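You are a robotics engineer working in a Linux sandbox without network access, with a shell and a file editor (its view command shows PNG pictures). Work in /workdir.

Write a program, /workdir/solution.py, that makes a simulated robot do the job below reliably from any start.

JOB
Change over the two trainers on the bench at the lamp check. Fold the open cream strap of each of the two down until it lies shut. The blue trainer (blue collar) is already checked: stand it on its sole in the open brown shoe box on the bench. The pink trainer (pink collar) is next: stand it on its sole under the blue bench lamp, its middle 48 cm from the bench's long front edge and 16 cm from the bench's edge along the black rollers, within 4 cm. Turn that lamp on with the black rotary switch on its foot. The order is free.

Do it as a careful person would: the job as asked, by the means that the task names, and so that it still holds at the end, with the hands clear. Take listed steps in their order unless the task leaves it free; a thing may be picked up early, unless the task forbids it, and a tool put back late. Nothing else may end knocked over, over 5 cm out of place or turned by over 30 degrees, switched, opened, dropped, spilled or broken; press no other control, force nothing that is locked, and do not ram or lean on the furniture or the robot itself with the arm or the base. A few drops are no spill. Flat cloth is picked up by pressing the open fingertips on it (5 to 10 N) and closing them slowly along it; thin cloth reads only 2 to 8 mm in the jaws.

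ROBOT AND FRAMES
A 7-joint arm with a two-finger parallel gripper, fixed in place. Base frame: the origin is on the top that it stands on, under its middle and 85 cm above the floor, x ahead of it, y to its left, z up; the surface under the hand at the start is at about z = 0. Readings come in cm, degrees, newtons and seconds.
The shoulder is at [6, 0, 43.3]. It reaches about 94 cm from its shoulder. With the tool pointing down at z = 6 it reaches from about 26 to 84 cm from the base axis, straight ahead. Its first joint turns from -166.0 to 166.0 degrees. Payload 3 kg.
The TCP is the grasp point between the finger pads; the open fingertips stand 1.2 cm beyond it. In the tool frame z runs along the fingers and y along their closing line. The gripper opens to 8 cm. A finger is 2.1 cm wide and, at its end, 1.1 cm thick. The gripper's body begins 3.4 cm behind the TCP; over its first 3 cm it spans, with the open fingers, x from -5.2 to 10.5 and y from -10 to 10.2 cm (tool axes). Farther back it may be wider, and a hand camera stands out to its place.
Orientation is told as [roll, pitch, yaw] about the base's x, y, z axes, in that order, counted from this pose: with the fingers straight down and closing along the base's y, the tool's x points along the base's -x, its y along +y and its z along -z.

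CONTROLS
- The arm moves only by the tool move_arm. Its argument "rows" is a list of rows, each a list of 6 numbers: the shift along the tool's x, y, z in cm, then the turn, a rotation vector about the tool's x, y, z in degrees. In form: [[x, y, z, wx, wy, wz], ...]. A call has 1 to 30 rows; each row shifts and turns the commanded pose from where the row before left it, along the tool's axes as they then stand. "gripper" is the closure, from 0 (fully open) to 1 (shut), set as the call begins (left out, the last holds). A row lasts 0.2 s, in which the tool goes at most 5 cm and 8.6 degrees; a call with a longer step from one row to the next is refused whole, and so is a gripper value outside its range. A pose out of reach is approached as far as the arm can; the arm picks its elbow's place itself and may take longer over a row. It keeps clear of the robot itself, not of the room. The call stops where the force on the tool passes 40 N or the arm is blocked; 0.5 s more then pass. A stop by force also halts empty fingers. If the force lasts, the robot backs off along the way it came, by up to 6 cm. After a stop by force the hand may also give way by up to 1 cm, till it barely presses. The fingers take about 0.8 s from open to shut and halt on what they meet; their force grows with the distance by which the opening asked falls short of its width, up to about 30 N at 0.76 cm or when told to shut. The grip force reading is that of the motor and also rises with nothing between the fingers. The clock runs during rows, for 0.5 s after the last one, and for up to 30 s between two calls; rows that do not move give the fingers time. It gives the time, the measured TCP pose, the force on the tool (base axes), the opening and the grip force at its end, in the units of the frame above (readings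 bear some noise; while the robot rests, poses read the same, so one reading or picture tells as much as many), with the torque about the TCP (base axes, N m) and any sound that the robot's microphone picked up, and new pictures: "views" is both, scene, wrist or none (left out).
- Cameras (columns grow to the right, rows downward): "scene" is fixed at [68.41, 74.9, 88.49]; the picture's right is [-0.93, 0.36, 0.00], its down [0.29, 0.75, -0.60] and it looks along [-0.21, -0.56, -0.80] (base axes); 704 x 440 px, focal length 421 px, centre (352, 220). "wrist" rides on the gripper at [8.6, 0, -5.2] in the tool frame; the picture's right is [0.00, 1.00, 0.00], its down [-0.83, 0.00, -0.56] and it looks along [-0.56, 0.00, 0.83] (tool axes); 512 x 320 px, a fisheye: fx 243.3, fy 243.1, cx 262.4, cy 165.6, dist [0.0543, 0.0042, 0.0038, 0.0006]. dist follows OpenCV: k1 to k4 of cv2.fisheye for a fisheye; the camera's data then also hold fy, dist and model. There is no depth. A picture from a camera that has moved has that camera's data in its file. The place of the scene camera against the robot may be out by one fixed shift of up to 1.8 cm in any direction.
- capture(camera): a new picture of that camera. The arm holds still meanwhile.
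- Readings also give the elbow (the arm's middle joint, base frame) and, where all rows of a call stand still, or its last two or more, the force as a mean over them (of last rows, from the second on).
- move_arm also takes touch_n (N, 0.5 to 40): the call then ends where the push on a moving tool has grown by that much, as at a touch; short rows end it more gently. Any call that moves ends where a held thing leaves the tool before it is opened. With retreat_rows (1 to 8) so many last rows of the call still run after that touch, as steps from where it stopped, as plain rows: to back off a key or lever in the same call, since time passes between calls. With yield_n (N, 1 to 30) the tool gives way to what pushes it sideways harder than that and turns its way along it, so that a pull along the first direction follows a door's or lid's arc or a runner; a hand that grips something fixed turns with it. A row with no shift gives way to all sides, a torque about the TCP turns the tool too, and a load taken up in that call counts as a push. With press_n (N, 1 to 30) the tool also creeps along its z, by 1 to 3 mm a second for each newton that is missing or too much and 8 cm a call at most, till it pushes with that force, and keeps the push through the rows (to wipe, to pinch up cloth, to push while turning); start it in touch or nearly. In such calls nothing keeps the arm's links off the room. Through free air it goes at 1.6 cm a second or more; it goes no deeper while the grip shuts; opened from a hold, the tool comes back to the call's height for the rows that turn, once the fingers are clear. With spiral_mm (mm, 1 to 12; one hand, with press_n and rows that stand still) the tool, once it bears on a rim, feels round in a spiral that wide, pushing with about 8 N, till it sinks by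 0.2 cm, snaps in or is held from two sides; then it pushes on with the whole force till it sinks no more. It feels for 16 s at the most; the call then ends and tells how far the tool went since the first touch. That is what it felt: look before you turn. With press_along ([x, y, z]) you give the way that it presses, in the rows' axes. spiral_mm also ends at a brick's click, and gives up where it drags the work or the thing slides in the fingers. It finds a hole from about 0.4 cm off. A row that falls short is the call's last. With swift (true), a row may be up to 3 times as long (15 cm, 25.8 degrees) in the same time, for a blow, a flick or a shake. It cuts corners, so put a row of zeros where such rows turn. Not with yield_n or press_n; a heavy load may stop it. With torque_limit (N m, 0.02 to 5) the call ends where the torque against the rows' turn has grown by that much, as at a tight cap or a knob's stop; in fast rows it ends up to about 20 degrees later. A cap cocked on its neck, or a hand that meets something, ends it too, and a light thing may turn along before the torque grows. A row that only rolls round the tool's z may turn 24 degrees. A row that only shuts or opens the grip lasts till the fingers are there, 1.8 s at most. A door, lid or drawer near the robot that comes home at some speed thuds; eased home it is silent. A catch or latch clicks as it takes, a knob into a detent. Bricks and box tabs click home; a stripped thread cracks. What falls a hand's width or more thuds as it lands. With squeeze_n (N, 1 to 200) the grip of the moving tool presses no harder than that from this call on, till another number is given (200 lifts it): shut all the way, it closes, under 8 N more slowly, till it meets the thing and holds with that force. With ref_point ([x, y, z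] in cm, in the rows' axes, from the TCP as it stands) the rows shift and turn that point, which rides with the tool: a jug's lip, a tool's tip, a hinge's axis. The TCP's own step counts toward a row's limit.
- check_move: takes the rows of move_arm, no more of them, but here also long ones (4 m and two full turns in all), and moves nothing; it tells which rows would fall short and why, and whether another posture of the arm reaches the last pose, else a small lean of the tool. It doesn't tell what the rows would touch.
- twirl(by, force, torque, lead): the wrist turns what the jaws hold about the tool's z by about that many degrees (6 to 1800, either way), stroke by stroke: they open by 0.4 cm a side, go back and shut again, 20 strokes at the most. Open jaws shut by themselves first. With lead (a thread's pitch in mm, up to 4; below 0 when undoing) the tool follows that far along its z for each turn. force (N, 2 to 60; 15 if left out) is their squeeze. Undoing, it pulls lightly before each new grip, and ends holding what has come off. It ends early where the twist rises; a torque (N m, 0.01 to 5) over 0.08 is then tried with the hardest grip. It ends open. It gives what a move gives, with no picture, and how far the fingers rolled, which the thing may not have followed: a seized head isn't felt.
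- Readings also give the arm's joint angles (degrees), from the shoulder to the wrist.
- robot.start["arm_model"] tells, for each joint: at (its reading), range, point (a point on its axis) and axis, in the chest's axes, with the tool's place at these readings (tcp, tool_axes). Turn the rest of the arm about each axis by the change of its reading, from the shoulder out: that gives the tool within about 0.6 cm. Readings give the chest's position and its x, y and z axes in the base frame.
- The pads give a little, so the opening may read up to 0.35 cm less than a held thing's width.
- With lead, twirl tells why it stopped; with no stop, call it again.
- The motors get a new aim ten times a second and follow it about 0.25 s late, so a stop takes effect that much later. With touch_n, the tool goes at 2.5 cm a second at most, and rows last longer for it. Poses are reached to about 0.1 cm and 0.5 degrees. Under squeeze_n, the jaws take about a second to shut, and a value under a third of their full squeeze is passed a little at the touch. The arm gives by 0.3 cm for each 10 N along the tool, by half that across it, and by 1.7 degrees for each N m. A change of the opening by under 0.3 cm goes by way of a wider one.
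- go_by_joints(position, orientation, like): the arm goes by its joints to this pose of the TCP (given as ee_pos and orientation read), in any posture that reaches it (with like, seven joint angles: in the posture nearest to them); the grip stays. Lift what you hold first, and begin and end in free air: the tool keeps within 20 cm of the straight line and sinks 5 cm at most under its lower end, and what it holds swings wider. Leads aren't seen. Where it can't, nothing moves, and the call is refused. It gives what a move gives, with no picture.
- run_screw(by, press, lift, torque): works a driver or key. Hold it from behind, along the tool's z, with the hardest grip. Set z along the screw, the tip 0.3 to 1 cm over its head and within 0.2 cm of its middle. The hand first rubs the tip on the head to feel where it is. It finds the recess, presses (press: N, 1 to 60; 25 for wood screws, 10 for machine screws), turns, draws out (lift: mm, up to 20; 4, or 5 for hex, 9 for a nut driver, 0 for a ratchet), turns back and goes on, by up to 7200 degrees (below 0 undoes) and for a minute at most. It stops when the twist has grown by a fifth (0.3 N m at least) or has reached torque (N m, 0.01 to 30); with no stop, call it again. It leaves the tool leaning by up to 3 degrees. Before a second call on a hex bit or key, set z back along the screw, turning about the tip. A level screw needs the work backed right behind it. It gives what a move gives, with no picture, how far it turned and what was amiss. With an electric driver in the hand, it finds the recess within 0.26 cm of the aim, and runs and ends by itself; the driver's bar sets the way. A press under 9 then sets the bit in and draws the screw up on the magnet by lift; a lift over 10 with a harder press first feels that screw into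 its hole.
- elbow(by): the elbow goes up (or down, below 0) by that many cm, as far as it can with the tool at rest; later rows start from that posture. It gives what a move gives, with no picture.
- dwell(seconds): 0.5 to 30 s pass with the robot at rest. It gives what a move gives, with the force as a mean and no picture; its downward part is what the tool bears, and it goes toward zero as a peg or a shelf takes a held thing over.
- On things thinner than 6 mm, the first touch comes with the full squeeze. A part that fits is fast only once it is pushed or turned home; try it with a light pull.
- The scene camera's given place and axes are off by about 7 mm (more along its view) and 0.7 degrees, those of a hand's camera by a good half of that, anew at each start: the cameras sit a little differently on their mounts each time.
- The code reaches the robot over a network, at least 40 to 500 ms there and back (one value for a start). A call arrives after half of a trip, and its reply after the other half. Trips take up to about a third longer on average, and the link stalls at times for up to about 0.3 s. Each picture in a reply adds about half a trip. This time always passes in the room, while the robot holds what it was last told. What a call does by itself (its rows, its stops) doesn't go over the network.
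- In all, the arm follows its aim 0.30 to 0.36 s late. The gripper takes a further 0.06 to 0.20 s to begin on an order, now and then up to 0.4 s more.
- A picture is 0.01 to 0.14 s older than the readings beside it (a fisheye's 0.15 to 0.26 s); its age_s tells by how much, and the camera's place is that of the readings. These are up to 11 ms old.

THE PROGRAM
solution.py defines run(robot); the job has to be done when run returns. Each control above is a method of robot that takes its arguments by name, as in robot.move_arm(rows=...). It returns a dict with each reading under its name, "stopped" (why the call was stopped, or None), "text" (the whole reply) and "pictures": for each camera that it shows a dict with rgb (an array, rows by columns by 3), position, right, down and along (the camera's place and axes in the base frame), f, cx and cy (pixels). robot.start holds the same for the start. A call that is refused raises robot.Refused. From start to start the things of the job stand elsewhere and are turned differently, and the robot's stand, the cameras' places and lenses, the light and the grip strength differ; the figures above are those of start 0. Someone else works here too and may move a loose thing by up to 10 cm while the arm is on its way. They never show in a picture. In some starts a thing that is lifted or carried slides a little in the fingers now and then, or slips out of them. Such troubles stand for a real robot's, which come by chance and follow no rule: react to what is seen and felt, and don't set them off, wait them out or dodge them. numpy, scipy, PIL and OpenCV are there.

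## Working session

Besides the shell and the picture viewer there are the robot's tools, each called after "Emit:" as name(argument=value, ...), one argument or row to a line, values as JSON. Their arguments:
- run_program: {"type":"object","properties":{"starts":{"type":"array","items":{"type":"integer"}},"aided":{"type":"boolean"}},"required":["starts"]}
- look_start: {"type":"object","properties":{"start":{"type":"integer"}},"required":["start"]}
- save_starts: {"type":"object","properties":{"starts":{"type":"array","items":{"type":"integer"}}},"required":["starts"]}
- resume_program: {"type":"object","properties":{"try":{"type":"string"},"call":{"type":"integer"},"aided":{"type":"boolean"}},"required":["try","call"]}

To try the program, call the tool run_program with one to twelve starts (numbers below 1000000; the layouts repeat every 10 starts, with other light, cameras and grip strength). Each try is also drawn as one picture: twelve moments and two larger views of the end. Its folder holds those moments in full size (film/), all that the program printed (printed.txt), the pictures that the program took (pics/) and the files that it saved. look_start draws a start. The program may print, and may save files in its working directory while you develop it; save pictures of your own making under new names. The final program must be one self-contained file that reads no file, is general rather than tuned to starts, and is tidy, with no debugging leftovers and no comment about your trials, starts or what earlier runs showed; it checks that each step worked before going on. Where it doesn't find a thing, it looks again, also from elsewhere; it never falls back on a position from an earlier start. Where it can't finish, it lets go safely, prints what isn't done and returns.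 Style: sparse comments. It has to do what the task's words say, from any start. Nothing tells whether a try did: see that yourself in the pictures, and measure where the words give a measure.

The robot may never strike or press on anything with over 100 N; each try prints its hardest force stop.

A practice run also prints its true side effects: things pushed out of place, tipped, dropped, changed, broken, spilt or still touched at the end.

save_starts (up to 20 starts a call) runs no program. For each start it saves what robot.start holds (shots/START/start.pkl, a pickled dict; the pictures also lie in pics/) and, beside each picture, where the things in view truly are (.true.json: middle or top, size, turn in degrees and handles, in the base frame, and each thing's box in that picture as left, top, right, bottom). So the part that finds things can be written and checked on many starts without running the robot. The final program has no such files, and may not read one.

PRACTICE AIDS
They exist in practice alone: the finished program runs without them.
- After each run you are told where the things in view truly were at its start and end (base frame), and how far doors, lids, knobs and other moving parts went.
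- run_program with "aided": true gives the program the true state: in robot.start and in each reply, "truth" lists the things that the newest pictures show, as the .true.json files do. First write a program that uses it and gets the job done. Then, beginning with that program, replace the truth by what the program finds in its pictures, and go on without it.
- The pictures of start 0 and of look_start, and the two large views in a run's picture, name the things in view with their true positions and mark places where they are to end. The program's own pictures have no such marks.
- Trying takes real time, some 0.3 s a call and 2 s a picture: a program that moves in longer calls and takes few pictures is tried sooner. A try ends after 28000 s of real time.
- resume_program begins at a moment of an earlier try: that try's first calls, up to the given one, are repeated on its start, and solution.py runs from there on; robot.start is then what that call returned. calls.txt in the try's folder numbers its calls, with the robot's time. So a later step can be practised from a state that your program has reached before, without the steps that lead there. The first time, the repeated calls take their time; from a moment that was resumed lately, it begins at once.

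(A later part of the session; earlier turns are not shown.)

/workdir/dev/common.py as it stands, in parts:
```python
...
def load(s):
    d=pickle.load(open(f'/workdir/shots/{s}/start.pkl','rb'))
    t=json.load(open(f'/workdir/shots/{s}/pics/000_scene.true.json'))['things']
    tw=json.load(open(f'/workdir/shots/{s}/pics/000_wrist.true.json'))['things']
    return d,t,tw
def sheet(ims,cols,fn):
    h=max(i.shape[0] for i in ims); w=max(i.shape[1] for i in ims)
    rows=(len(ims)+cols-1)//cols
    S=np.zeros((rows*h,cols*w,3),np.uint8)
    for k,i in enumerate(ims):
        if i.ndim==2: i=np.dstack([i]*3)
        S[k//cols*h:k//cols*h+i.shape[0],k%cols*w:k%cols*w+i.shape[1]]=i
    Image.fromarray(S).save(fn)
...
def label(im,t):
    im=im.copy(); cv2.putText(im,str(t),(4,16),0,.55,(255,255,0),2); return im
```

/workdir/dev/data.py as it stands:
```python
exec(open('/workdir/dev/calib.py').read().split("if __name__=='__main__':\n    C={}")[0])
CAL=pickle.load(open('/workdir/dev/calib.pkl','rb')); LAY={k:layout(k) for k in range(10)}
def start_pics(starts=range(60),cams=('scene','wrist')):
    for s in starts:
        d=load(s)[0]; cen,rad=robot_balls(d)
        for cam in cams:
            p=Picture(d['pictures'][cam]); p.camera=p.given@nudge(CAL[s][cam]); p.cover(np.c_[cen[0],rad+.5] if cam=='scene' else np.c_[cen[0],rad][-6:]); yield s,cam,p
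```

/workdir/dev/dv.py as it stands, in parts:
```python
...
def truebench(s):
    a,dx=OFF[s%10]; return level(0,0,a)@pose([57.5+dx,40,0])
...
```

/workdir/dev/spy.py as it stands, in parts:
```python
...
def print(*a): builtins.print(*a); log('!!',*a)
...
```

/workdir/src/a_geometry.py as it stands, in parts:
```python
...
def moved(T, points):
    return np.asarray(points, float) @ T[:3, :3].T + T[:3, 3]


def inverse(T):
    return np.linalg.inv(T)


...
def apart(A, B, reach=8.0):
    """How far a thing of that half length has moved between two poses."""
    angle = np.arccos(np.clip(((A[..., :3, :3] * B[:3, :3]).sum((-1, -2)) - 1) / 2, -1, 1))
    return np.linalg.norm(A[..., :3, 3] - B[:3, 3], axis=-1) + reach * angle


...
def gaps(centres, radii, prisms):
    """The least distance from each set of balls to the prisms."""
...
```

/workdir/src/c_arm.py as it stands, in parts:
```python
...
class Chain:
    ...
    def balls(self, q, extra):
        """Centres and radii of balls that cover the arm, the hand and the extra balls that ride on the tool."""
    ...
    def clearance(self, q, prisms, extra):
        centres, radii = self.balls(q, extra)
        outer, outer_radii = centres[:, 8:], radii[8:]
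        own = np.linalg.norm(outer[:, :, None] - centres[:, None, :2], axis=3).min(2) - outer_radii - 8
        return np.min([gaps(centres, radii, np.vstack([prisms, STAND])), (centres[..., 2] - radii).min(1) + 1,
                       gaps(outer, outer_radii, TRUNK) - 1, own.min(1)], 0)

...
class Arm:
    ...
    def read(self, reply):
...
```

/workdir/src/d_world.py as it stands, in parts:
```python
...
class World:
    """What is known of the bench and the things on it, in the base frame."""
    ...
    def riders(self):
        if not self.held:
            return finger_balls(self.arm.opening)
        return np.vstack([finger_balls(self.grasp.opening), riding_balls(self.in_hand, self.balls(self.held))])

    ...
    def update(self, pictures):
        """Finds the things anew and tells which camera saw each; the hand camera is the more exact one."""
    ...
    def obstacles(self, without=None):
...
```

Emit:
run_program(
  starts=[20,21,22,23,24],
  aided=true,
)

```text
start 20: the program ran to its end; ended at 258 s after 132 calls; force stops 0; side effects: none; picture: runs/019_start20/film.png
truly, at the start (base frame, cm): hook-and-loop strap middle [46.8, 3.5, 9.6], turned to 110.1 degrees (shut 0.0, open 120.0); left trainer middle [47.3, -3.4, 6.6], turned -172.0 degrees; box top [76.8, 31.6, 0.4], turned 177.0 degrees; hook-and-loop strap middle [41.1, 31.3, 9.6], turned to 110.1 degrees (shut 0.0, open 120.0); left trainer middle [45.2, 25.7, 6.6], turned -139.0 degrees; bench UV spot top [42.0, -10.0, 0.0], turned -180.0 degrees; bench lamp switch middle [42.0, -31.0, 4.3], turned to 0.0 degrees (shut 0.0, open 60.0); lid middle [52.5, -28.0, 14.4], turned 180.0 degrees; water bottle middle [52.5, -28.0, 7.4], turned -180.0 degrees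; outfeed curtain strip middle [87.7, -28.3, 11.2], turned to -0.0 degrees (shut 0.0, open 80.0); outfeed curtain strip middle [87.7, -17.3, 11.2], turned to -0.0 degrees (shut 0.0, open 80.0); scrap tin middle [52.5, -41.5, 3.0], turned -180.0 degrees; cement crumb middle [54.0, -40.3, 0.9], turned -180.0 degrees; conveyor roller middle [59.6, -16.9, -1.7], turned to 0.0 degrees (shut 0.0, open 360.0); conveyor roller middle [64.6, -16.9, -1.7], turned to 0.0 degrees (shut 0.0, open 360.0); outfeed curtain strip middle [87.7, -39.3, 11.2], turned to -0.0 degrees (shut 0.0, open 80.0)
truly, at the end (base frame, cm): hook-and-loop strap middle [75.3, 31.8, 9.8], turned to -0.0 degrees (shut 0.0, open 120.0); left trainer middle [76.0, 31.7, 7.0], turned -3.0 degrees; hook-and-loop strap middle [42.1, -7.4, 9.4], turned to -0.0 degrees (shut 0.0, open 120.0); left trainer middle [41.5, -7.8, 6.6], turned -135.0 degrees; bench lamp switch middle [42.0, -31.0, 4.3], turned to 59.9 degrees (shut 0.0, open 60.0); conveyor speed switch middle [69.1, 14.0, 34.0], turned to 0.0 degrees (shut 0.0, open 60.0); ledge lamp switch middle [69.1, 14.0, 42.5], turned to 60.0 degrees (shut 0.0, open 60.0); lid middle [52.5, -28.0, 14.4], turned 180.0 degrees; conveyor stop button middle [76.3, 14.0, 34.0], slid to -0.0 (shut 0.0, open 0.4); conveyor roller middle [59.6, -16.9, -1.7], turned to 0.0 degrees (shut 0.0, open 360.0); water bottle middle [52.5, -28.0, 7.4], turned -180.0 degrees; heater switch middle [76.3, 14.0, 42.5], turned to 60.0 degrees (shut 0.0, open 60.0); conveyor roller middle [64.6, -16.9, -1.7], turned to 0.0 degrees (shut 0.0, open 360.0); conveyor roller middle [69.7, -16.9, -1.7], turned to 0.0 degrees (shut 0.0, open 360.0); conveyor start button middle [83.5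, 14.0, 34.0], slid to -0.0 (shut 0.0, open 0.4); conveyor roller middle [74.8, -16.9, -1.7], turned to 0.0 degrees (shut 0.0, open 360.0)
truly, parts that move: hook-and-loop strap turns from 0 (shut) to 120 (open) degrees: 110.1 at the start, 110.1 to 110.1 on the way, 110.1 at the end; hook-and-loop strap turns from 0 (shut) to 120 (open) degrees: 110.1 at the start, 110.1 to 110.1 on the way, 110.1 at the end; bench lamp switch turns from 0 (shut) to 60 (open) degrees: 0 at the start, 0 to 59.9 on the way, 59.9 at the end; outfeed curtain strip turns from 0 (shut) to 80 (open) degrees: -0 at the start, -0 to -0 on the way, -0 at the end; outfeed curtain strip turns from 0 (shut) to 80 (open) degrees: -0 at the start, -0 to -0 on the way, -0 at the end; conveyor roller turns from 0 (shut) to 360 (open) degrees: 0 at the start, 0 to 0 on the way, 0 at the end; conveyor roller turns from 0 (shut) to 360 (open) degrees: 0 at the start, 0 to 0 on the way, 0 at the end; outfeed curtain strip turns from 0 (shut) to 80 (open) degrees: -0 at the start, -0 to -0 on the way, -0 at the end
the arm was stopped on its way
the arm was stopped on its way

start 21: the program ran to its end; ended at 541 s after 280 calls; force stops 1, the hardest at 40 N; side effects: none; picture: runs/019_start21/film.png
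truly, at the start (base frame, cm): hook-and-loop strap middle [33.0, 34.5, 9.6], turned to 110.1 degrees (shut 0.0, open 120.0); left trainer middle [33.4, 27.6, 6.6], turned -172.0 degrees; box top [33.7, 69.4, 0.5], turned 22.0 degrees; hook-and-loop strap middle [18.5, 53.5, 9.6], turned to 110.1 degrees (shut 0.0, open 120.0); left trainer middle [15.5, 47.2, 6.6], turned 159.0 degrees; bench UV spot top [36.8, 22.6, 0.0], turned -135.0 degrees; bench lamp switch middle [51.6, 7.8, 4.3], turned to 0.0 degrees (shut 0.0, open 60.0); lid middle [56.9, 17.3, 14.4], turned -135.0 degrees; water bottle middle [56.9, 17.3, 7.4], turned -135.0 degrees; scrap tin middle [66.5, 7.8, 3.0], turned -135.0 degrees; cement crumb middle [66.7, 9.7, 0.9], turned -135.0 degrees; cement crumb middle [64.6, 7.6, 0.9], turned -121.0 degrees; cement crumb middle [68.4, 7.9, 0.9], turned -107.0 degrees; cement crumb middle [66.4, 5.9, 0.9], turned -93.0 degrees; conveyor roller middle [54.1, 30.2, -1.7], turned to 0.0 degrees (shut 0.0, open 360.0); outfeed curtain strip middle [82.0, 42.0, 11.2], turned to -0.0 degrees (shut 0.0, open 80.0)
truly, at the end (base frame, cm): hook-and-loop strap middle [33.2, 69.2, 9.9], turned to -0.0 degrees (shut 0.0, open 120.0); left trainer middle [34.0, 69.3, 7.1], turned 22.0 degrees; hook-and-loop strap middle [19.5, 45.5, 9.4], turned to -0.0 degrees (shut 0.0, open 120.0); left trainer middle [18.9, 45.8, 6.6], turned 159.0 degrees; bench UV spot top [36.8, 22.6, 0.0], turned -135.0 degrees; bench lamp switch middle [51.6, 7.8, 4.3], turned to 59.9 degrees (shut 0.0, open 60.0); conveyor speed switch middle [38.9, 58.8, 34.0], turned to 0.0 degrees (shut 0.0, open 60.0); shoe box middle [33.6, 69.3, 7.6], turned 22.0 degrees; ledge lamp switch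 middle [38.9, 58.8, 42.5], turned to 60.0 degrees (shut 0.0, open 60.0); conveyor stop button middle [44.0, 63.9, 34.0], slid to -0.0 (shut 0.0, open 0.4); heater switch middle [44.0, 63.9, 42.5], turned to 60.0 degrees (shut 0.0, open 60.0); conveyor start button middle [49.1, 69.0, 34.0], slid to -0.0 (shut 0.0, open 0.4); conveyor roller middle [54.1, 30.2, -1.7], turned to 0.0 degrees (shut 0.0, open 360.0); conveyor roller middle [57.7, 33.8, -1.7], turned to 0.0 degrees (shut 0.0, open 360.0); main switch middle [49.1, 69.0, 42.5], turned to 60.0 degrees (shut 0.0, open 60.0)
truly, parts that move: hook-and-loop strap turns from 0 (shut) to 120 (open) degrees: 110.1 at the start, 110.1 to 110.1 on the way, 110.1 at the end; hook-and-loop strap turns from 0 (shut) to 120 (open) degrees: 110.1 at the start, 110.1 to 116.6 on the way, 116.3 at the end; bench lamp switch turns from 0 (shut) to 60 (open) degrees: 0 at the start, 0 to 59.9 on the way, 59.9 at the end; conveyor roller turns from 0 (shut) to 360 (open) degrees: 0 at the start, 0 to 0 on the way, 0 at the end; outfeed curtain strip turns from 0 (shut) to 80 (open) degrees: -0 at the start, -0 to -0 on the way, -0 at the end; outfeed curtain strip turns from 0 (shut) to 80 (open) degrees: -0 at the start, -0 to -0 on the way, -0 at the end; outfeed curtain strip turns from 0 (shut) to 80 (open) degrees: -0 at the start, -0 to -0 on the way, -0 at the end; ledge lamp switch turns from 0 (shut) to 60 (open) degrees: 60 at the start, 60 to 60 on the way, 60 at the end
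the fingers met something beside the strap
the fingers met something beside the strap
the strap of the pink trainer did not shut
the arm was stopped on its way
the arm was stopped on its way
the arm was stopped on its way
the finger met something beside the switch
the finger met something beside the switch
the fingers did not close well on the pink trainer
the fingers did not close well on the pink trainer
the fingers did not close well on the pink trainer
the fingers did not close well on the pink trainer
the fingers did not close well on the pink trainer
the fingers did not close well on the pink trainer
the fingers did not close well on the pink trainer
the fingers did not close well on the pink trainer
the fingers did not close well on the pink trainer
the fingers did not close well on the pink trainer
the fingers did not close well on the pink trainer
the fingers did not close well on the pink trainer
Not done: stand the pink trainer under the lamp

start 22: the program ran to its end; ended at 908 s after 421 calls; force stops 0; side effects: none; picture: runs/019_start22/film.png
truly, at the start (base frame, cm): hook-and-loop strap middle [36.3, 16.4, 9.6], turned to 110.1 degrees (shut 0.0, open 120.0); left trainer middle [34.0, 22.9, 6.6], turned 24.0 degrees; hook-and-loop strap middle [19.0, 54.4, 9.6], turned to 110.1 degrees (shut 0.0, open 120.0); left trainer middle [15.6, 48.4, 6.6], turned 155.0 degrees; bench lamp switch middle [51.6, 7.8, 4.3], turned to 0.0 degrees (shut 0.0, open 60.0); conveyor speed switch middle [38.9, 58.8, 34.0], turned to 0.0 degrees (shut 0.0, open 60.0); ledge lamp switch middle [38.9, 58.8, 42.5], turned to 60.0 degrees (shut 0.0, open 60.0); conveyor stop button middle [44.0, 63.9, 34.0], slid to -0.0 (shut 0.0,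 open 0.4); heater switch middle [44.0, 63.9, 42.5], turned to 60.0 degrees (shut 0.0, open 60.0)
truly, at the end (base frame, cm): hook-and-loop strap middle [35.3, 16.3, 9.6], turned to 110.5 degrees (shut 0.0, open 120.0); left trainer middle [33.1, 22.8, 6.6], turned 23.0 degrees; hook-and-loop strap middle [12.7, 49.8, 9.4], turned to -0.0 degrees (shut 0.0, open 120.0); left trainer middle [12.0, 49.7, 6.6], turned -166.0 degrees; bench lamp switch middle [51.6, 7.8, 4.3], turned to 0.0 degrees (shut 0.0, open 60.0); conveyor speed switch middle [38.9, 58.8, 34.0], turned to 0.0 degrees (shut 0.0, open 60.0); ledge lamp switch middle [38.9, 58.8, 42.5], turned to 60.0 degrees (shut 0.0, open 60.0); conveyor stop button middle [44.0, 63.9, 34.0], slid to -0.0 (shut 0.0, open 0.4); heater switch middle [44.0, 63.9, 42.5], turned to 60.0 degrees (shut 0.0, open 60.0); shoe box middle [35.1, 72.4, 7.5], turned 41.0 degrees; conveyor start button middle [49.1, 69.0, 34.0], slid to -0.0 (shut 0.0, open 0.4); main switch middle [49.1, 69.0, 42.5], turned to 60.0 degrees (shut 0.0, open 60.0)
truly, parts that move: hook-and-loop strap turns from 0 (shut) to 120 (open) degrees: 110.1 at the start, 110.1 to 110.1 on the way, 110.1 at the end; hook-and-loop strap turns from 0 (shut) to 120 (open) degrees: 110.1 at the start, -0 to 110.1 on the way, -0 at the end; bench lamp switch turns from 0 (shut) to 60 (open) degrees: 0 at the start, 0 to 0 on the way, 0 at the end; conveyor speed switch turns from 0 (shut) to 60 (open) degrees: 0 at the start, 0 to 0 on the way, 0 at the end; ledge lamp switch turns from 0 (shut) to 60 (open) degrees: 60 at the start, 60 to 60 on the way, 60 at the end; conveyor stop button slides from 0 (shut) to 4 (open) mm: -0 at the start, -0 to -0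 on the way, -0 at the end; heater switch turns from 0 (shut) to 60 (open) degrees: 60 at the start, 60 to 60 on the way, 60 at the end; conveyor start button slides from 0 (shut) to 4 (open) mm: -0 at the start, -0 to -0 on the way, -0 at the end
the fingers did not close well on the blue trainer
the fingers did not close well on the blue trainer
the fingers did not close well on the blue trainer
the arm found no clear way
Not done: shut the strap of the blue trainer
Not done: stand the blue trainer in the box
Not done: turn the lamp on
Not done: stand the pink trainer under the lamp

start 23: the program ran to its end; ended at 1104 s after 452 calls; force stops 0; side effects: none; picture: runs/019_start23/film.png
truly, at the start (base frame, cm): hook-and-loop strap middle [40.8, -13.1, 9.6], turned to 110.1 degrees (shut 0.0, open 120.0); left trainer middle [43.2, -6.6, 6.6], turned -16.0 degrees; box top [74.5, 26.9, 0.5], turned -56.0 degrees; hook-and-loop strap middle [40.5, 35.0, 9.6], turned to 110.1 degrees (shut 0.0, open 120.0); left trainer middle [39.9, 28.1, 6.6], turned 180.0 degrees; bench lamp switch middle [42.0, -31.0, 4.3], turned to 0.0 degrees (shut 0.0, open 60.0); conveyor speed switch middle [69.1, 14.0, 34.0], turned to 0.0 degrees (shut 0.0, open 60.0); ledge lamp switch middle [69.1, 14.0, 42.5], turned to 60.0 degrees (shut 0.0, open 60.0); conveyor stop button middle [76.3, 14.0, 34.0], slid to -0.0 (shut 0.0, open 0.4); heater switch middle [76.3, 14.0, 42.5], turned to 60.0 degrees (shut 0.0, open 60.0); lid middle [52.5, -28.0, 14.4], turned 180.0 degrees; conveyor start button middle [83.5, 14.0, 34.0], slid to -0.0 (shut 0.0, open 0.4); main switch middle [83.5, 14.0, 42.5], turned to 60.0 degrees (shut 0.0, open 60.0); water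 bottle middle [52.5, -28.0, 7.4], turned 180.0 degrees; conveyor roller middle [59.6, -16.9, -1.7], turned to 0.0 degrees (shut 0.0, open 360.0); conveyor roller middle [64.6, -16.9, -1.7], turned to 0.0 degrees (shut 0.0, open 360.0)
truly, at the end (base frame, cm): hook-and-loop strap middle [34.6, 5.6, 9.5], turned to 113.4 degrees (shut 0.0, open 120.0); left trainer middle [41.1, 8.3, 6.6], turned -62.0 degrees; box top [74.5, 26.9, 0.5], turned -56.0 degrees; hook-and-loop strap middle [44.3, 25.7, 9.4], turned to -0.0 degrees (shut 0.0, open 120.0); left trainer middle [43.8, 26.2, 6.6], turned 149.0 degrees; bench UV spot top [42.0, -10.0, 0.0], turned 180.0 degrees; bench lamp switch middle [42.0, -31.0, 4.3], turned to 59.9 degrees (shut 0.0, open 60.0); conveyor speed switch middle [69.1, 14.0, 34.0], turned to 0.0 degrees (shut 0.0, open 60.0); ledge lamp switch middle [69.1, 14.0, 42.5], turned to 60.0 degrees (shut 0.0, open 60.0); conveyor stop button middle [76.3, 14.0, 34.0], slid to -0.0 (shut 0.0, open 0.4); heater switch middle [76.3, 14.0, 42.5], turned to 60.0 degrees (shut 0.0, open 60.0); shoe box middle [74.5, 26.9, 7.6], turned -56.0 degrees; conveyor start button middle [83.5, 14.0, 34.0], slid to -0.0 (shut 0.0, open 0.4); main switch middle [83.5, 14.0, 42.5], turned to 60.0 degrees (shut 0.0, open 60.0)
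truly, parts that move: hook-and-loop strap turns from 0 (shut) to 120 (open) degrees: 110.1 at the start, 110.1 to 110.1 on the way, 110.1 at the end; hook-and-loop strap turns from 0 (shut) to 120 (open) degrees: 110.1 at the start, 110.1 to 110.1 on the way, 110.1 at the end; bench lamp switch turns from 0 (shut) to 60 (open) degrees: 0 at the start, 0 to 59.9 on the way, 59.9 at the end; conveyor speed switch turns from 0 (shut) to 60 (open) degrees: 0 at the start, 0 to 0 on the way, 0 at the end; ledge lamp switch turns from 0 (shut) to 60 (open) degrees: 60 at the start, 60 to 60 on the way, 60 at the end; conveyor stop button slides from 0 (shut) to 4 (open) mm: -0 at the start, -0 to -0 on the way, -0 at the end; heater switch turns from 0 (shut) to 60 (open) degrees: 60 at the start, 60 to 60 on the way, 60 at the end; conveyor start button slides from 0 (shut) to 4 (open) mm: -0 at the start, -0 to -0 on the way, -0 at the end
the fingers did not close well on the blue trainer
the fingers did not close well on the blue trainer
the fingers met something beside the strap
Not done: shut the strap of the blue trainer
Not done: stand the blue trainer in the box
Not done: stand the pink trainer under the lamp

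start 24: the program ran to its end; ended at 791 s after 556 calls; force stops 0; side effects: shoe tipped; shoe was dropped, not set down; picture: runs/019_start24/film.png
truly, at the start (base frame, cm): hook-and-loop strap middle [24.9, -31.8, 9.6], turned to 110.1 degrees (shut 0.0, open 120.0); left trainer middle [19.6, -36.3, 6.6], turned 135.0 degrees; box top [67.8, -30.2, 0.4], turned 129.0 degrees; hook-and-loop strap middle [45.3, -17.7, 9.6], turned to 110.1 degrees (shut 0.0, open 120.0); left trainer middle [43.9, -10.9, 6.6], turned 17.0 degrees; bench UV spot top [19.1, -33.2, 0.0], turned 135.0 degrees; bench lamp switch middle [4.3, -48.1, 4.3], turned to 0.0 degrees (shut 0.0, open 60.0); lid middle [13.8, -53.4, 14.4], turned 135.0 degrees; water bottle middle [13.8, -53.4, 7.4], turned 135.0 degrees; conveyor speed switch middle [55.2, -35.4, 34.0], turned to 0.0 degrees (shut 0.0, open 60.0); ledge lamp switch middle [55.2, -35.4, 42.5], turned to 60.0 degrees (shut 0.0, open 60.0); conveyor roller middle [26.6, -50.5, -1.7], turned to 0.0 degrees (shut 0.0, open 360.0); conveyor roller middle [30.2, -54.1, -1.7], turned to 0.0 degrees (shut 0.0, open 360.0); conveyor stop button middle [60.3, -40.5, 34.0], slid to -0.0 (shut 0.0, open 0.4); outfeed curtain strip middle [46.2, -70.6, 11.2], turned to -0.0 degrees (shut 0.0, open 80.0); heater switch middle [60.3, -40.5, 42.5], turned to 60.0 degrees (shut 0.0, open 60.0)
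truly, at the end (base frame, cm): hook-and-loop strap middle [66.8, -30.2, 9.8], turned to -0.0 degrees (shut 0.0, open 120.0); left trainer middle [67.0, -30.9, 7.0], turned -63.0 degrees; hook-and-loop strap middle [28.3, -30.2, 3.5], turned to 0.0 degrees (shut 0.0, open 120.0); left trainer middle [30.7, -28.6, 4.0], turned 110.0 degrees; bench UV spot top [19.1, -33.2, 0.0], turned 135.0 degrees; bench lamp switch middle [4.3, -48.1, 4.3], turned to 60.0 degrees (shut 0.0, open 60.0); conveyor speed switch middle [55.2, -35.4, 34.0], turned to 0.0 degrees (shut 0.0, open 60.0); ledge lamp switch middle [55.2, -35.4, 42.5], turned to 60.0 degrees (shut 0.0, open 60.0); conveyor stop button middle [60.3, -40.5, 34.0], slid to -0.0 (shut 0.0, open 0.4); heater switch middle [60.3, -40.5, 42.5], turned to 60.0 degrees (shut 0.0, open 60.0); conveyor start button middle [65.4, -45.6, 34.0], slid to -0.0 (shut 0.0, open 0.4)
truly, parts that move: hook-and-loop strap turns from 0 (shut) to 120 (open) degrees: 110.1 at the start, 110.1 to 110.1 on the way, 110.1 at the end; hook-and-loop strap turns from 0 (shut) to 120 (open) degrees: 110.1 at the start, -0 to 110.1 on the way, -0 at the end; bench lamp switch turns from 0 (shut) to 60 (open) degrees: 0 at the start, 0 to 60 on the way, 60 at the end; conveyor speed switch turns from 0 (shut) to 60 (open) degrees: 0 at the start, 0 to 0 on the way, 0 at the end; ledge lamp switch turns from 0 (shut) to 60 (open) degrees: 60 at the start, 60 to 60 on the way, 60 at the end; conveyor roller turns from 0 (shut) to 360 (open) degrees: 0 at the start, -1.7 to 0 on the way, -1.7 at the end; conveyor roller turns from 0 (shut) to 360 (open) degrees: 0 at the start, 0 to 0 on the way, 0 at the end; conveyor stop button slides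 from 0 (shut) to 4 (open) mm: -0 at the start, -0 to -0 on the way, -0 at the end
the pink trainer slipped out of the fingers
the pink trainer was not found
the pink trainer was not found
the pink trainer was not found
the pink trainer was not found
the pink trainer was not found
the pink trainer was not found
the pink trainer was not found
the pink trainer was not found
the pink trainer was not found
the pink trainer was not found
the pink trainer was not found
the pink trainer was not found
the pink trainer was not found
the pink trainer was not found
the pink trainer was not found
the pink trainer was not found
the pink trainer was not found
Not done: stand the pink trainer under the lamp
```

```bash
cd /workdir; dev/lg 019_start20 260 | grep -n -B6 -A4 '!!' | grep -v ' look'; echo ======; dev/lg 019_start21 200 | sed -n '1,135p' | sed 's/| box.*//' | grep -v 'go_b n0 .*  $'
```

```text
99-   99 208.0 move n1 [ -6.6 -10.6   9.1] F[-0.2, -0.8, 1.0] w5.68  
100-   100 209.6 move n4 [ -6.7 -10.6  10.6] F[-0.7, -0.6, -1.9] w5.68  
102-SET_DOWN lamp
103-   103 213.4 go_b n0 [ -8.8 -11.2  20.7] F[0.6, -0.4, -1.5] w5.68  
104-   104 215.4 go_b n0 [-11.6 -42.8  13. ] F[0.3, 0.1, -1.3] w5.68  the arm was blocked; the commanded pose is now the measured one
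105:!! the arm was stopped on its way
107-SET_DOWN lamp
108-   107 218.4 go_b n0 [-11.2 -44.2  12.6] F[-0.6, 0.0, -2.7] w5.68  the arm was blocked; the commanded pose is now the measured one
109:!! the arm was stopped on its way
111-SET_DOWN lamp
112-   110 221.3 go_b n0 [-11.6 -43.5  12.9] F[-0.1, 0.2, -2.3] w5.64  
======
SURVEY
  look | blue scene [-14.3 -44.3   0. ] 142 t0 s0.69 E0.2/-0/t0 | pink scene [-13.1 -17.8  -0. ] 113 t0 s0.70 E0.4/-0/t0 
  look | blue scene [-14.4 -44.4   0. ] 142 t0 s0.69 E0.2/-0/t0 | pink wrist [-13.  -17.6   0. ] 113 t0 s0.62 E0.1/-0/t0 
FOLD blue
  look | blue wrist [-14.4 -44.3  -0. ] 142 t0 s0.66 E0.1/-0/t0 | pink wrist [-13.  -17.8  -0. ] 114 t0 s0.50 E0.1/-0/t0 
   14 26.1 move n3 [ -7.5 -35.6  16.4] F[-0.6, -0.9, -0.3] w0.04  
   15 29.5 move n13 [ -7.5 -35.4  10.4] F[0.1, 1.1, -0.2] w0.04  
   16 36.2 move n30 [-16.2 -43.5  12.4] F[-1.1, -0.4, 0.8] w0.04  
   17 37.8 move n4 [-16.3 -45.1  11.6] F[-0.6, 0.6, 0.4] w0.04 click 
   18 39.8 move n6 [-10.7 -38.5  21.4] F[-0.3, -0.5, 0.2] w0.04  
  look | blue wrist [-14.4 -44.5  -0. ] 141 t0 s0.57 E0.2/-1/t0 | pink wrist [-13.  -17.7  -0. ] 113 t0 s0.33 E0.0/-1/t0 
FOLD pink
  look | blue wrist [-14.5 -44.7  -0. ] 139 t0 s0.65 E0.4/-3/t0 | pink wrist [-12.9 -17.8  -0. ] 113 t0 s0.70 E0.1/-0/t0 
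   25 50.2 move n5 [ -3.  -13.2  17. ] F[-0.8, 0.2, -0.5] w0.04  
   26 53.5 move n12 [ -2.9 -13.2  11.5] F[-0.4, -0.6, -0.2] w0.04  s 12: touch 
   27 56.3 move n10 [-16.5 -12.9  20.7] F[-0.7, 0.2, 0.4] w0.04  
!! the fingers met something beside the strap
  look | blue wrist [-14.5 -44.7   0. ] 139 t0 s0.67 E0.4/-3/t0 | pink wrist [-12.9 -17.8  -0. ] 113 t0 s0.71 E0.1/-0/t0 
FOLD pink
  look | blue wrist [-14.4 -44.7   0. ] 139 t0 s0.67 E0.4/-3/t0 | pink wrist [-12.9 -17.8  -0. ] 113 t0 s0.70 E0.1/-0/t0 
   33 62.6 move n5 [ -3.  -13.1  17. ] F[0.5, 0.3, -0.7] w0.04  
   34 65.9 move n12 [ -3.  -13.2  11.5] F[0.0, 0.5, 0.5] w0.04  s 12: touch 
   35 68.7 move n10 [-16.5 -12.9  20.6] F[-0.1, 0.7, 0.2] w0.04  
!! the fingers met something beside the strap
  look | blue wrist [-14.5 -44.7   0. ] 139 t0 s0.66 E0.4/-3/t0 | pink wrist [-12.9 -17.8  -0. ] 113 t0 s0.71 E0.1/-0/t0 
FOLD pink
  look | blue wrist [-14.5 -44.7   0. ] 139 t0 s0.66 E0.4/-3/t0 | pink wrist [-12.9 -17.8  -0. ] 113 t0 s0.71 E0.1/-0/t0 
   41 75.0 move n5 [ -3.  -13.3  16.9] F[-0.4, 0.1, 0.8] w0.04  
   42 78.1 move n12 [ -3.  -13.1  11.1] F[0.9, 0.3, 0.9] w0.04  
   43 79.8 move n30 [ -3.8 -13.4  11.4] F[0.3, 1.6, 2.3] w0.04  s 5: touch 
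   44 82.0 move n7 [-16.5 -13.   20.5] F[0.0, 0.3, 0.1] w0.04  
  look | blue wrist [-14.5 -44.7   0. ] 139 t0 s0.66 E0.4/-3/t0 | pink wrist [-13.3 -18.2  -0. ] 112 t0 s0.69 E0.1/-1/t0 
!! the strap of the pink trainer did not shut
  look | blue wrist [-14.5 -44.7   0. ] 139 t0 s0.67 E0.4/-3/t0 | pink wrist [-13.2 -18.2  -0. ] 112 t0 s0.70 E0.1/-1/t0 
FIND box
  look | blue wrist [-14.6 -44.7   0. ] 141 t0 s0.60 E0.4/-1/t0 | pink wrist [-13.4 -18.1  -0. ] 112 t0 s0.58 E0.1/-1/t0 
REACH_FOR blue box
   57 104.0 go_b n0 [-14.3 -45.5  13.7] F[-1.2, 2.2, 5.2] w0.06  the force on the tool passed its limit at 40 N (the readings are from after the stop); the
!! the arm was stopped on its way
  look | blue wrist [-14.4 -44.4   0. ] 140 t0 s0.54 E0.1/-1/t0 | pink wrist [-13.2 -17.9  -0. ] 113 t0 s0.57 E0.2/0/t0 
FIND box
   60 107.9 go_b n0 [-14.9 -36.1  13.9] F[3.6, 0.0, 4.1] w0.0  the arm was blocked; the commanded pose is now the measured one
!! the arm was stopped on its way
  look | blue wrist [-14.4 -44.5   0. ] 140 t0 s0.58 E0.1/-0/t0 | pink wrist [-13.2 -18.   -0. ] 113 t0 s0.55 E0.1/0/t0 
FIND box
   63 112.0 go_b n0 [-15.3 -35.3  14.3] F[-0.2, 0.9, 1.6] w0.0  the arm was blocked; the commanded pose is now the measured one
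!! the arm was stopped on its way
  look | blue wrist [-14.3 -44.4   0. ] 140 t0 s0.60 E0.1/-0/t0 | pink wrist [-13.  -18.2  -0. ] 112 t0 s0.55 E0.3/-0/t0 
SWITCH_ON
   66 114.4 move n1 [-15.3 -35.4  14.2] F[-0.4, -0.5, -0.4] w7.95  
  look | blue scene [-14.3 -44.4   0. ] 140 t0 s0.72 E0.1/-0/t0 | pink scene [-13.  -18.2  -0. ] 112 t0 s0.56 E0.3/-0/t0 
   77 136.3 move n19 [-16.2 -66.1   5.9] F[0.4, 0.1, 0.5] w7.95  s 17: the arm was blocked (forearm on something outside); the commanded pose 
   78 137.8 move n4 [-15.2 -61.8   9.1] F[-0.3, 0.3, -0.1] w7.95  
!! the finger met something beside the switch
  look | blue scene [-14.3 -44.4   0. ] 140 t0 s0.72 E0.1/-0/t0 | pink scene [-13.  -18.2  -0. ] 112 t0 s0.56 E0.3/-0/t0 
SWITCH_ON
   81 139.7 move n1 [-15.2 -61.8   9.1] F[-1.1, 0.0, 0.3] w7.95  
  look | blue scene [-14.3 -44.4   0. ] 140 t0 s0.72 E0.1/-0/t0 | pink scene [-13.  -18.2  -0. ] 112 t0 s0.56 E0.3/-0/t0 
   85 146.9 move n19 [-15.  -65.8   4.7] F[-0.1, 0.2, 0.0] w7.95  s 19: the arm was blocked (forearm on something outside); the commanded pose 
   86 148.5 move n4 [-15.  -61.8   8.9] F[0.6, -0.5, 0.4] w7.95  
!! the finger met something beside the switch
  look | blue scene [-14.3 -44.4   0. ] 140 t0 s0.72 E0.1/-0/t0 | pink scene [-13.  -18.2  -0. ] 112 t0 s0.56 E0.3/-0/t0 
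SWITCH_ON
   89 150.3 move n1 [-15.1 -61.8   9. ] F[0.0, 0.4, -0.7] w7.95  
  look | blue scene [-14.3 -44.4   0. ] 140 t0 s0.71 E0.1/-0/t0 | pink scene [-13.  -18.2  -0. ] 112 t0 s0.56 E0.3/-0/t0 
   93 158.1 move n19 [-14.6 -65.5   4.1] F[-0.1, -0.6, -1.0] w7.95  
   94 159.7 move n4 [-15.  -65.6   4.1] F[0.0, 0.1, -0.3] w7.95  
   95 161.2 move n4 [-15.4 -65.6   4.1] F[-0.1, 0.7, -0.5] w7.95  
   96 162.6 move n3 [-15.7 -65.5   4.2] F[2.7, 1.8, 0.2] w7.96  
   97 164.3 move n5 [-16.3 -65.7   4.1] F[-0.4, -0.1, 1.1] w7.95 click 
   98 166.3 move n6 [-16.  -65.6   6.6] F[0.6, -0.2, 0.0] w7.95  
   99 167.7 move n3 [-14.6 -61.6   9.2] F[-0.7, 0.5, 0.4] w7.95  
CHECK_LAMP
  look | blue wrist [-14.4 -44.4   0. ] 141 t0 s0.45 E0.0/0/t0 | pink scene [-13.  -18.2  -0. ] 112 t0 s0.58 E0.3/-0/t0 
FOLD pink
  look | blue wrist [-14.4 -44.6   0. ] 141 t0 s0.63 E0.2/0/t0 | pink wrist [-13.2 -18.2  -0. ] 112 t0 s0.72 E0.1/-1/t0 
   112 189.3 move n6 [ -3.3 -14.   17.1] F[-1.0, -0.4, 0.0] w0.0  
   113 192.4 move n12 [ -3.3 -13.8  11.4] F[0.2, 0.9, 1.0] w0.0  
   114 199.2 move n30 [-14.7 -16.7  11.7] F[0.7, 0.2, -0.2] w0.0 click 
   115 200.6 move n3 [-15.3 -17.3  11.3] F[-1.4, 4.9, 9.4] w0.0  
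   116 202.1 move n4 [-18.1 -16.7  20.4] F[0.6, 0.6, 0.9] w0.0  
  look | blue wrist [-14.3 -44.6   0. ] 141 t0 s0.63 E0.2/0/t0 | pink wrist [-13.3 -18.3  -0. ] 112 t0 s0.66 E0.1/-0/t0 
REACH_FOR pink lamp
  grasp None cpu7
REACH_FOR pink aside
  look | blue wrist [-14.3 -44.3   0. ] 140 t0 s0.48 E0.1/-0/t0 | pink wrist [-13.3 -18.2  -0. ] 114 t0 s0.63 E0.1/1/t0 
  grasp (array([-1.9,  0. , 12.9]), array([ 0.,  0., -1.]), 1.9) cpu11
PICK pink
   123 226.2 move n1 [-12.6 -20.   17.9] F[-0.4, 0.8, -0.3] w5.47  
   124 229.0 move n10 [-12.6 -20.   12.9] F[-0.2, 0.6, 0.2] w5.47  
   125 230.4 move n1 [-12.5 -20.   13. ] F[-0.7, 0.5, 3.5] w1.03  
   126 231.9 move n1 [-12.6 -20.1  12.9] F[0.2, 0.2, -0.7] w5.47  
   127 233.3 move n3 [-12.5 -20.   17.9] F[0.0, 0.5, 0.6] w5.47  
!! the fingers did not close well on the pink trainer
  look | blue wrist [-14.3 -44.3   0. ] 141 t0 s0.45 E0.1/0/t0 | pink wrist [-13.2 -18.4  -0. ] 114 t0 s0.63 E0.1/1/t0 
REACH_FOR pink lamp
  grasp None cpu5
REACH_FOR pink aside
```

```bash
cd /workdir; cat dev/replay.py dev/dv.py | head -80; sed -n '100,112p' runs/019_start20/calls.txt | cut -c1-400; dev/lg 019_start21 400 | grep -n 'blocked\|limit' | cut -c1-330;  dev/lg 019_start21 200 | sed -n '/^REACH_FOR blue box/,/stopped/p' | head -20
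```

```text
exec(open('/workdir/dev/data.py').read())
class R: pass
def replay(run,s):
    rec=pickle.load(open(glob.glob(f'/workdir/runs/{run}*/rec.pkl')[0],'rb'))
    r=R(); r.start=load(s)[0]; a=Arm(r); w=World(a)
    w.find_bench({c:w.picture(c,r.start['pictures'][c]) for c in('scene','wrist')})
    for e in rec:
        a.read({'joint angles':e['q'],'grip_width':e['w'],'ee_pos':e['ee'],'orientation':e['ori'],'stopped':None})
        yield w,e,w.picture(e['cam'],e['pic'])
import sys; sys.path.insert(0,'/workdir/dev')
from common import *
from common import BENCH as OFF
import os
from scipy import optimize, ndimage
for n in('a_geometry','b_shapes','c_arm','d_look','d_see','d_world'):
    if os.path.exists(f'/workdir/src/{n}.py'): exec(compile(open(f'/workdir/src/{n}.py').read(),n,'exec'))
np.set_printoptions(precision=2,suppress=True,linewidth=200)
def toolpose(ee,ori): return pose(ee,Rotation.from_euler('xyz',ori,degrees=True).as_matrix()@FINGERS_DOWN)
def campose(c): return pose(c['position'],np.column_stack([c['right'],c['down'],c['along']]))
def truebench(s):
    a,dx=OFF[s%10]; return level(0,0,a)@pose([57.5+dx,40,0])
def corr(x): return pose(x[:3],Rotation.from_rotvec(np.radians(x[3:6])).as_matrix())
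def fixcam(c,x):
    T=campose(c)@corr(np.asarray(x,float)); return dict(c,position=T[:3,3],right=T[:3,0],down=T[:3,1],along=T[:3,2])
M10=[0.73,0.06,-0.24,-0.09,-0.02,0.05]
def virtual(c,T,centre=(0,0,6),half=(15,10),k=22,up=None):
    """pinhole re-view of a picture centred on a thing; returns image and camera (thing frame)"""
    o=moved(inverse(T),c['position']); a=unit(np.array(centre,float)-o); d=np.linalg.norm(np.array(centre)-o)
    if up is None: r=unit(X-a*(X@a)) if abs(a[0])<.7 else unit(np.cross(a,Z))
    else: r=unit(np.cross(a,up))
    dn=np.cross(a,r)
    if dn[2]>.35: r,dn=-r,-dn
    w,h=int(2*half[0]*k),int(2*half[1]*k)
    v=dict(position=o,right=r,down=dn,along=a,f=k*d,cx=w/2,cy=h/2)
    uv=np.stack(np.meshgrid(np.arange(w),np.arange(h)),-1)
    m=proj(c,moved(T,o+30*ray(v,uv))).astype(np.float32)
    return cv2.remap(c['rgb'],m[...,0],m[...,1],cv2.INTER_CUBIC),v
def show(p,items,k=2,gain=1.3,width=.5,roi=None):
    im=cv2.resize(np.clip(p.data['rgb']*gain*(.6+.4*p.free[...,None]),0,255).astype(np.uint8),None,fx=k,fy=k,interpolation=cv2.INTER_CUBIC)
    for spots,T in items:
        c,w=p.contrast(spots,[T],width); uv=p.pixels(moved(inverse(p.camera)@T,spots['place']))
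        for (u,v),ci,wi in zip(uv,c[0],w[0]):
            if wi>.3 and abs(u)<3000 and abs(v)<3000: cv2.circle(im,(int((u+.5)*k*16),int((v+.5)*k*16)),20,(0,255,0) if ci>.4 else (255,255,0) if ci>0.1 else (255,0,0),-1,cv2.LINE_AA,4)
    if roi is not None:
        x,y,w,h=[int(v*k) for v in roi]; im=cv2.copyMakeBorder(im,900,900,900,900,0)[y+900:y+900+h,x+900:x+900+w]
    return im
100 209.6 s move_arm
101 209.8 s capture
102 210.2 s capture
103 213.4 s go_by_joints
104 215.4 s go_by_joints
105 215.6 s capture
106 215.9 s capture
107 218.4 s go_by_joints
108 218.6 s capture
109 219.0 s capture
110 221.3 s go_by_joints
111 221.5 s capture
112 221.8 s capture
55:   57 104.0 go_b n0 [-14.3 -45.5  13.7] F[-1.2, 2.2, 5.2] w0.06  the force on the tool passed its limit at 40 N (the readings are from after the stop); the
59:   60 107.9 go_b n0 [-14.9 -36.1  13.9] F[3.6, 0.0, 4.1] w0.0  the arm was blocked; the commanded pose is now the measured one
63:   63 112.0 go_b n0 [-15.3 -35.3  14.3] F[-0.2, 0.9, 1.6] w0.0  the arm was blocked; the commanded pose is now the measured one
77:   77 136.3 move n19 [-16.2 -66.1   5.9] F[0.4, 0.1, 0.5] w7.95  s 17: the arm was blocked (forearm on something outside); the commanded pose 
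85:   85 146.9 move n19 [-15.  -65.8   4.7] F[-0.1, 0.2, 0.0] w7.95  s 19: the arm was blocked (forearm on something outside); the commanded pose 
REACH_FOR blue box
   53 97.1 go_b n0 [11.1 -9.4 32. ] F[-0.4, -0.1, 0.0] w0.04  
   54 98.9 go_b n0 [ -1.8 -14.2  23.4] F[-0.9, 0.6, -0.1] w0.04  
   55 100.7 go_b n0 [-16.3 -18.   19. ] F[-0.2, 0.4, -0.1] w0.04  
   56 102.3 go_b n0 [-25.2 -41.   19.8] F[-0.4, -0.6, 0.0] w0.04  
   57 104.0 go_b n0 [-14.3 -45.5  13.7] F[-1.2, 2.2, 5.2] w0.06  the force on the tool passed its limit at 40 N (the readings are from after the stop); the
!! the arm was stopped on its way
REACH_FOR blue box
   156 303.9 go_b n0 [11.4 -6.  30.1] F[-0.2, -0.1, 0.5] w5.52  
   157 305.8 go_b n0 [ 5.7 -4.1 91.1] F[0.1, -0.4, 0.9] w5.52  
   158 307.5 go_b n0 [ 15.3 -37.2  72.6] F[0.1, -1.3, 0.4] w5.52  
   159 310.3 go_b n0 [  1.8 -67.8  53. ] F[0.8, -0.3, 0.1] w5.52  
   160 313.1 go_b n0 [  1.9 -52.8  49.1] F[0.1, -0.1, -0.7] w5.52  
   161 315.6 go_b n0 [ -6.  -69.3  23.2] F[0.6, -0.5, -0.3] w5.52  
   162 318.4 go_b n0 [-10.3 -48.1  17.6] F[-0.2, -0.1, 0.2] w5.52  
  look | blue wrist [-14.3 -44.4   0. ] 141 t0 s0.51 E0.1/0/t0 | pink wrist [-13.1 -18.7   0. ] 115 t0 s0.53 E0.2/-1/t0 | box wrist [ 15.9 -14.7  -0. ] 156 t0 s0.30 E0.5/-0/t0
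  grasp (array([-1.9,  0. , 13.1]), array([ 0.7, -0. , -0.7]), 1.2) cpu7
PICK blue
   165 320.1 move n1 [-10.3 -48.1  17.6] F[0.4, 0.0, 1.2] w5.52  
   166 323.7 move n14 [-12.8 -45.6  13.1] F[-0.3, 0.1, -0.3] w5.52  
```

```bash
cd /workdir; cat > dev/t_hit.py <<'E'
exec(open('/workdir/dev/data.py').read())
run,s=sys.argv[1],int(sys.argv[2]); ns=list(map(int,sys.argv[3:]))
rec=pickle.load(open(glob.glob(f'/workdir/runs/{run}*/rec.pkl')[0],'rb'))
class R: pass
r=R(); r.start=load(s%60)[0]; a=Arm(r); ims=[]
for e in rec:
    if e['n'] not in ns: continue
    a.read({'joint angles':e['q'],'grip_width':e['w'],'ee_pos':e['ee'],'orientation':e['ori'],'stopped':None})
    w=World(a); w.__dict__.update(e['state']); w.grasp=type('G',(),{'opening':e['w']})
    ims.append(cv2.resize(label(e['pic']['rgb'],e['n']),(880,550)))
    if e['cam']!='scene': continue
    pr=w.obstacles(); c,rad=a.chain.balls(a.q[None],w.riders())
    print(e['n'],'q',a.q,'clear',a.chain.clearance(a.q[None],pr,w.riders()),'bench err',apart(w.bench,truebench(s)).round(1))
    for k in range(len(rad)):
        g=np.array([gaps(c[:,k:k+1],rad[k:k+1],[p])[0] for p in pr])
        if g.min()<3.5: print('  ball',k,moved(inverse(w.bench),c[0,k]),rad[k],'gap %.1f'%g.min(),'prism',g.argmin())
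sheet(ims,2,'/workdir/viz/hit.png')
E
python dev/t_hit.py 019_start20 20 105 106 108 109; cp viz/hit.png viz/hit20.png; python dev/t_hit.py 019_start21 21 58 59 61 62 79 80
```

```text
105 q [ 14.7  19.3 -16.  151.    1.6  16.  -48.5] clear [1.12] bench err 0.7
  ball 11 [-18.26 -40.69  34.38] 5.6 gap 1.1 prism 15
  ball 73 [ -9.47 -41.11  33.85] 4.9 gap 2.9 prism 15
  ball 74 [ -9.11 -40.81  37.52] 5.1 gap 1.6 prism 15
108 q [ 24.   22.4 -24.8 147.9  11.2  20.8 -44.7] clear [1.06] bench err 0.7
  ball 11 [-16.58 -40.59  34.17] 5.6 gap 1.1 prism 15
  ball 73 [ -7.98 -42.29  33.3 ] 4.9 gap 3.3 prism 15
  ball 74 [ -7.42 -41.96  36.94] 5.1 gap 1.9 prism 15
58 q [ 73.3  43.1 -38.6 119.4  39.8  85.4 -11.3] clear [-0.83] bench err 0.4
  ball 7 [-10.31 -39.49  49.52] 5.5 gap 3.1 prism 16
  ball 10 [ -0.22 -44.85  32.73] 5.6 gap 2.5 prism 2
  ball 11 [ -4.84 -50.72  33.39] 5.6 gap 2.7 prism 15
  ball 15 [-14.21 -53.59  15.29] 1.2 gap 3.4 prism 19
  ball 18 [-13.05 -51.67  15.44] 1.2 gap 1.7 prism 19
  ball 19 [-11.7  -52.59  16.75] 1.2 gap 2.7 prism 19
  ball 21 [-11.89 -49.75  15.59] 1.2 gap 1.1 prism 19
  ball 22 [-10.53 -50.67  16.9 ] 1.2 gap 2.4 prism 19
  ball 24 [-10.73 -47.83  15.73] 1.2 gap 1.2 prism 19
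  ball 25 [ -9.37 -48.75  17.05] 1.2 gap 2.5 prism 19
  ball 27 [ -9.57 -45.91  15.88] 1.2 gap 1.4 prism 19
  ball 28 [ -8.21 -46.83  17.19] 1.2 gap 2.7 prism 19
  ball 30 [ -8.41 -43.99  16.03] 1.2 gap 2.1 prism 19
  ball 31 [ -7.05 -44.91  17.34] 1.2 gap 3.3 prism 19
  ball 45 [-14.18 -51.11  17.  ] 1.2 gap 3.1 prism 19
  ball 48 [-13.02 -49.19  17.14] 1.2 gap 2.6 prism 19
  ball 51 [-11.85 -47.27  17.29] 1.2 gap 2.8 prism 19
  ball 54 [-10.69 -45.35  17.44] 1.2 gap 2.9 prism 19
  ball 57 [ -9.53 -43.43  17.59] 1.2 gap 3.4 prism 19
  ball 69 [ -8.86 -48.85  14.37] 1.9 gap -0.8 prism 19
  ball 70 [ -6.01 -55.32  18.24] 3.4 gap 2.3 prism 19
  ball 75 [-14.51 -45.64  13.5 ] 1.0 gap -0.8 prism 19
  ball 76 [-13.75 -46.64  14.41] 1.0 gap 0.1 prism 19
  ball 77 [-13.3  -48.15  15.28] 1.0 gap 1.0 prism 19
  ball 78 [-14.28 -45.25  13.53] 1.0 gap -0.8 prism 19
  ball 79 [-13.1  -45.56  14.49] 1.0 gap 0.2 prism 19
  ball 80 [-11.61 -45.37  15.5 ] 1.0 gap 1.2 prism 19
61 q [ 74.   35.1 -23.9 122.4  29.5  76.1 -10. ] clear [0.03] bench err 0.4
  ball 12 [-12.71 -45.97  15.09] 1.2 gap 0.6 prism 19
  ball 13 [-11.22 -46.45  16.49] 1.2 gap 2.0 prism 19
  ball 14 [ -9.74 -46.93  17.9 ] 1.2 gap 3.4 prism 19
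  ball 15 [-12.27 -43.78  15.38] 1.2 gap 0.9 prism 19
  ball 16 [-10.79 -44.26  16.78] 1.2 gap 2.3 prism 19
  ball 18 [-11.84 -41.59  15.66] 1.2 gap 1.8 prism 19
  ball 19 [-10.35 -42.07  17.07] 1.2 gap 3.0 prism 19
  ball 33 [ -9.67 -30.65  17.1 ] 1.2 gap 3.2 prism 22
  ball 36 [ -9.24 -28.46  17.39] 1.2 gap 2.9 prism 22
  ball 39 [-14.07 -45.89  16.55] 1.2 gap 2.1 prism 19
  ball 40 [-12.58 -46.37  17.96] 1.2 gap 3.5 prism 19
  ball 42 [-13.63 -43.71  16.84] 1.2 gap 2.4 prism 19
  ball 45 [-13.2  -41.52  17.13] 1.2 gap 3.1 prism 19
  ball 73 [ -0.05 -40.92  27.94] 4.9 gap 2.8 prism 2
  ball 74 [  2.57 -41.76  30.42] 5.1 gap 0.0 prism 2
79 q [   8.8   28.7   11.9  141.6 -110.7   29.8   56.1] clear [2.62] bench err 0.4
  ball 12 [-11.38 -66.12  17.34] 1.2 gap 2.9 prism 6
  ball 36 [-18.34 -52.1    8.45] 1.2 gap 2.9 prism 17
  ball 37 [-18.6  -51.08  10.27] 1.2 gap 3.1 prism 18
  ball 38 [-18.87 -50.06  12.08] 1.2 gap 2.6 prism 18
  ball 74 [-18.29 -49.73  30.37] 5.1 gap 3.2 prism 15
```

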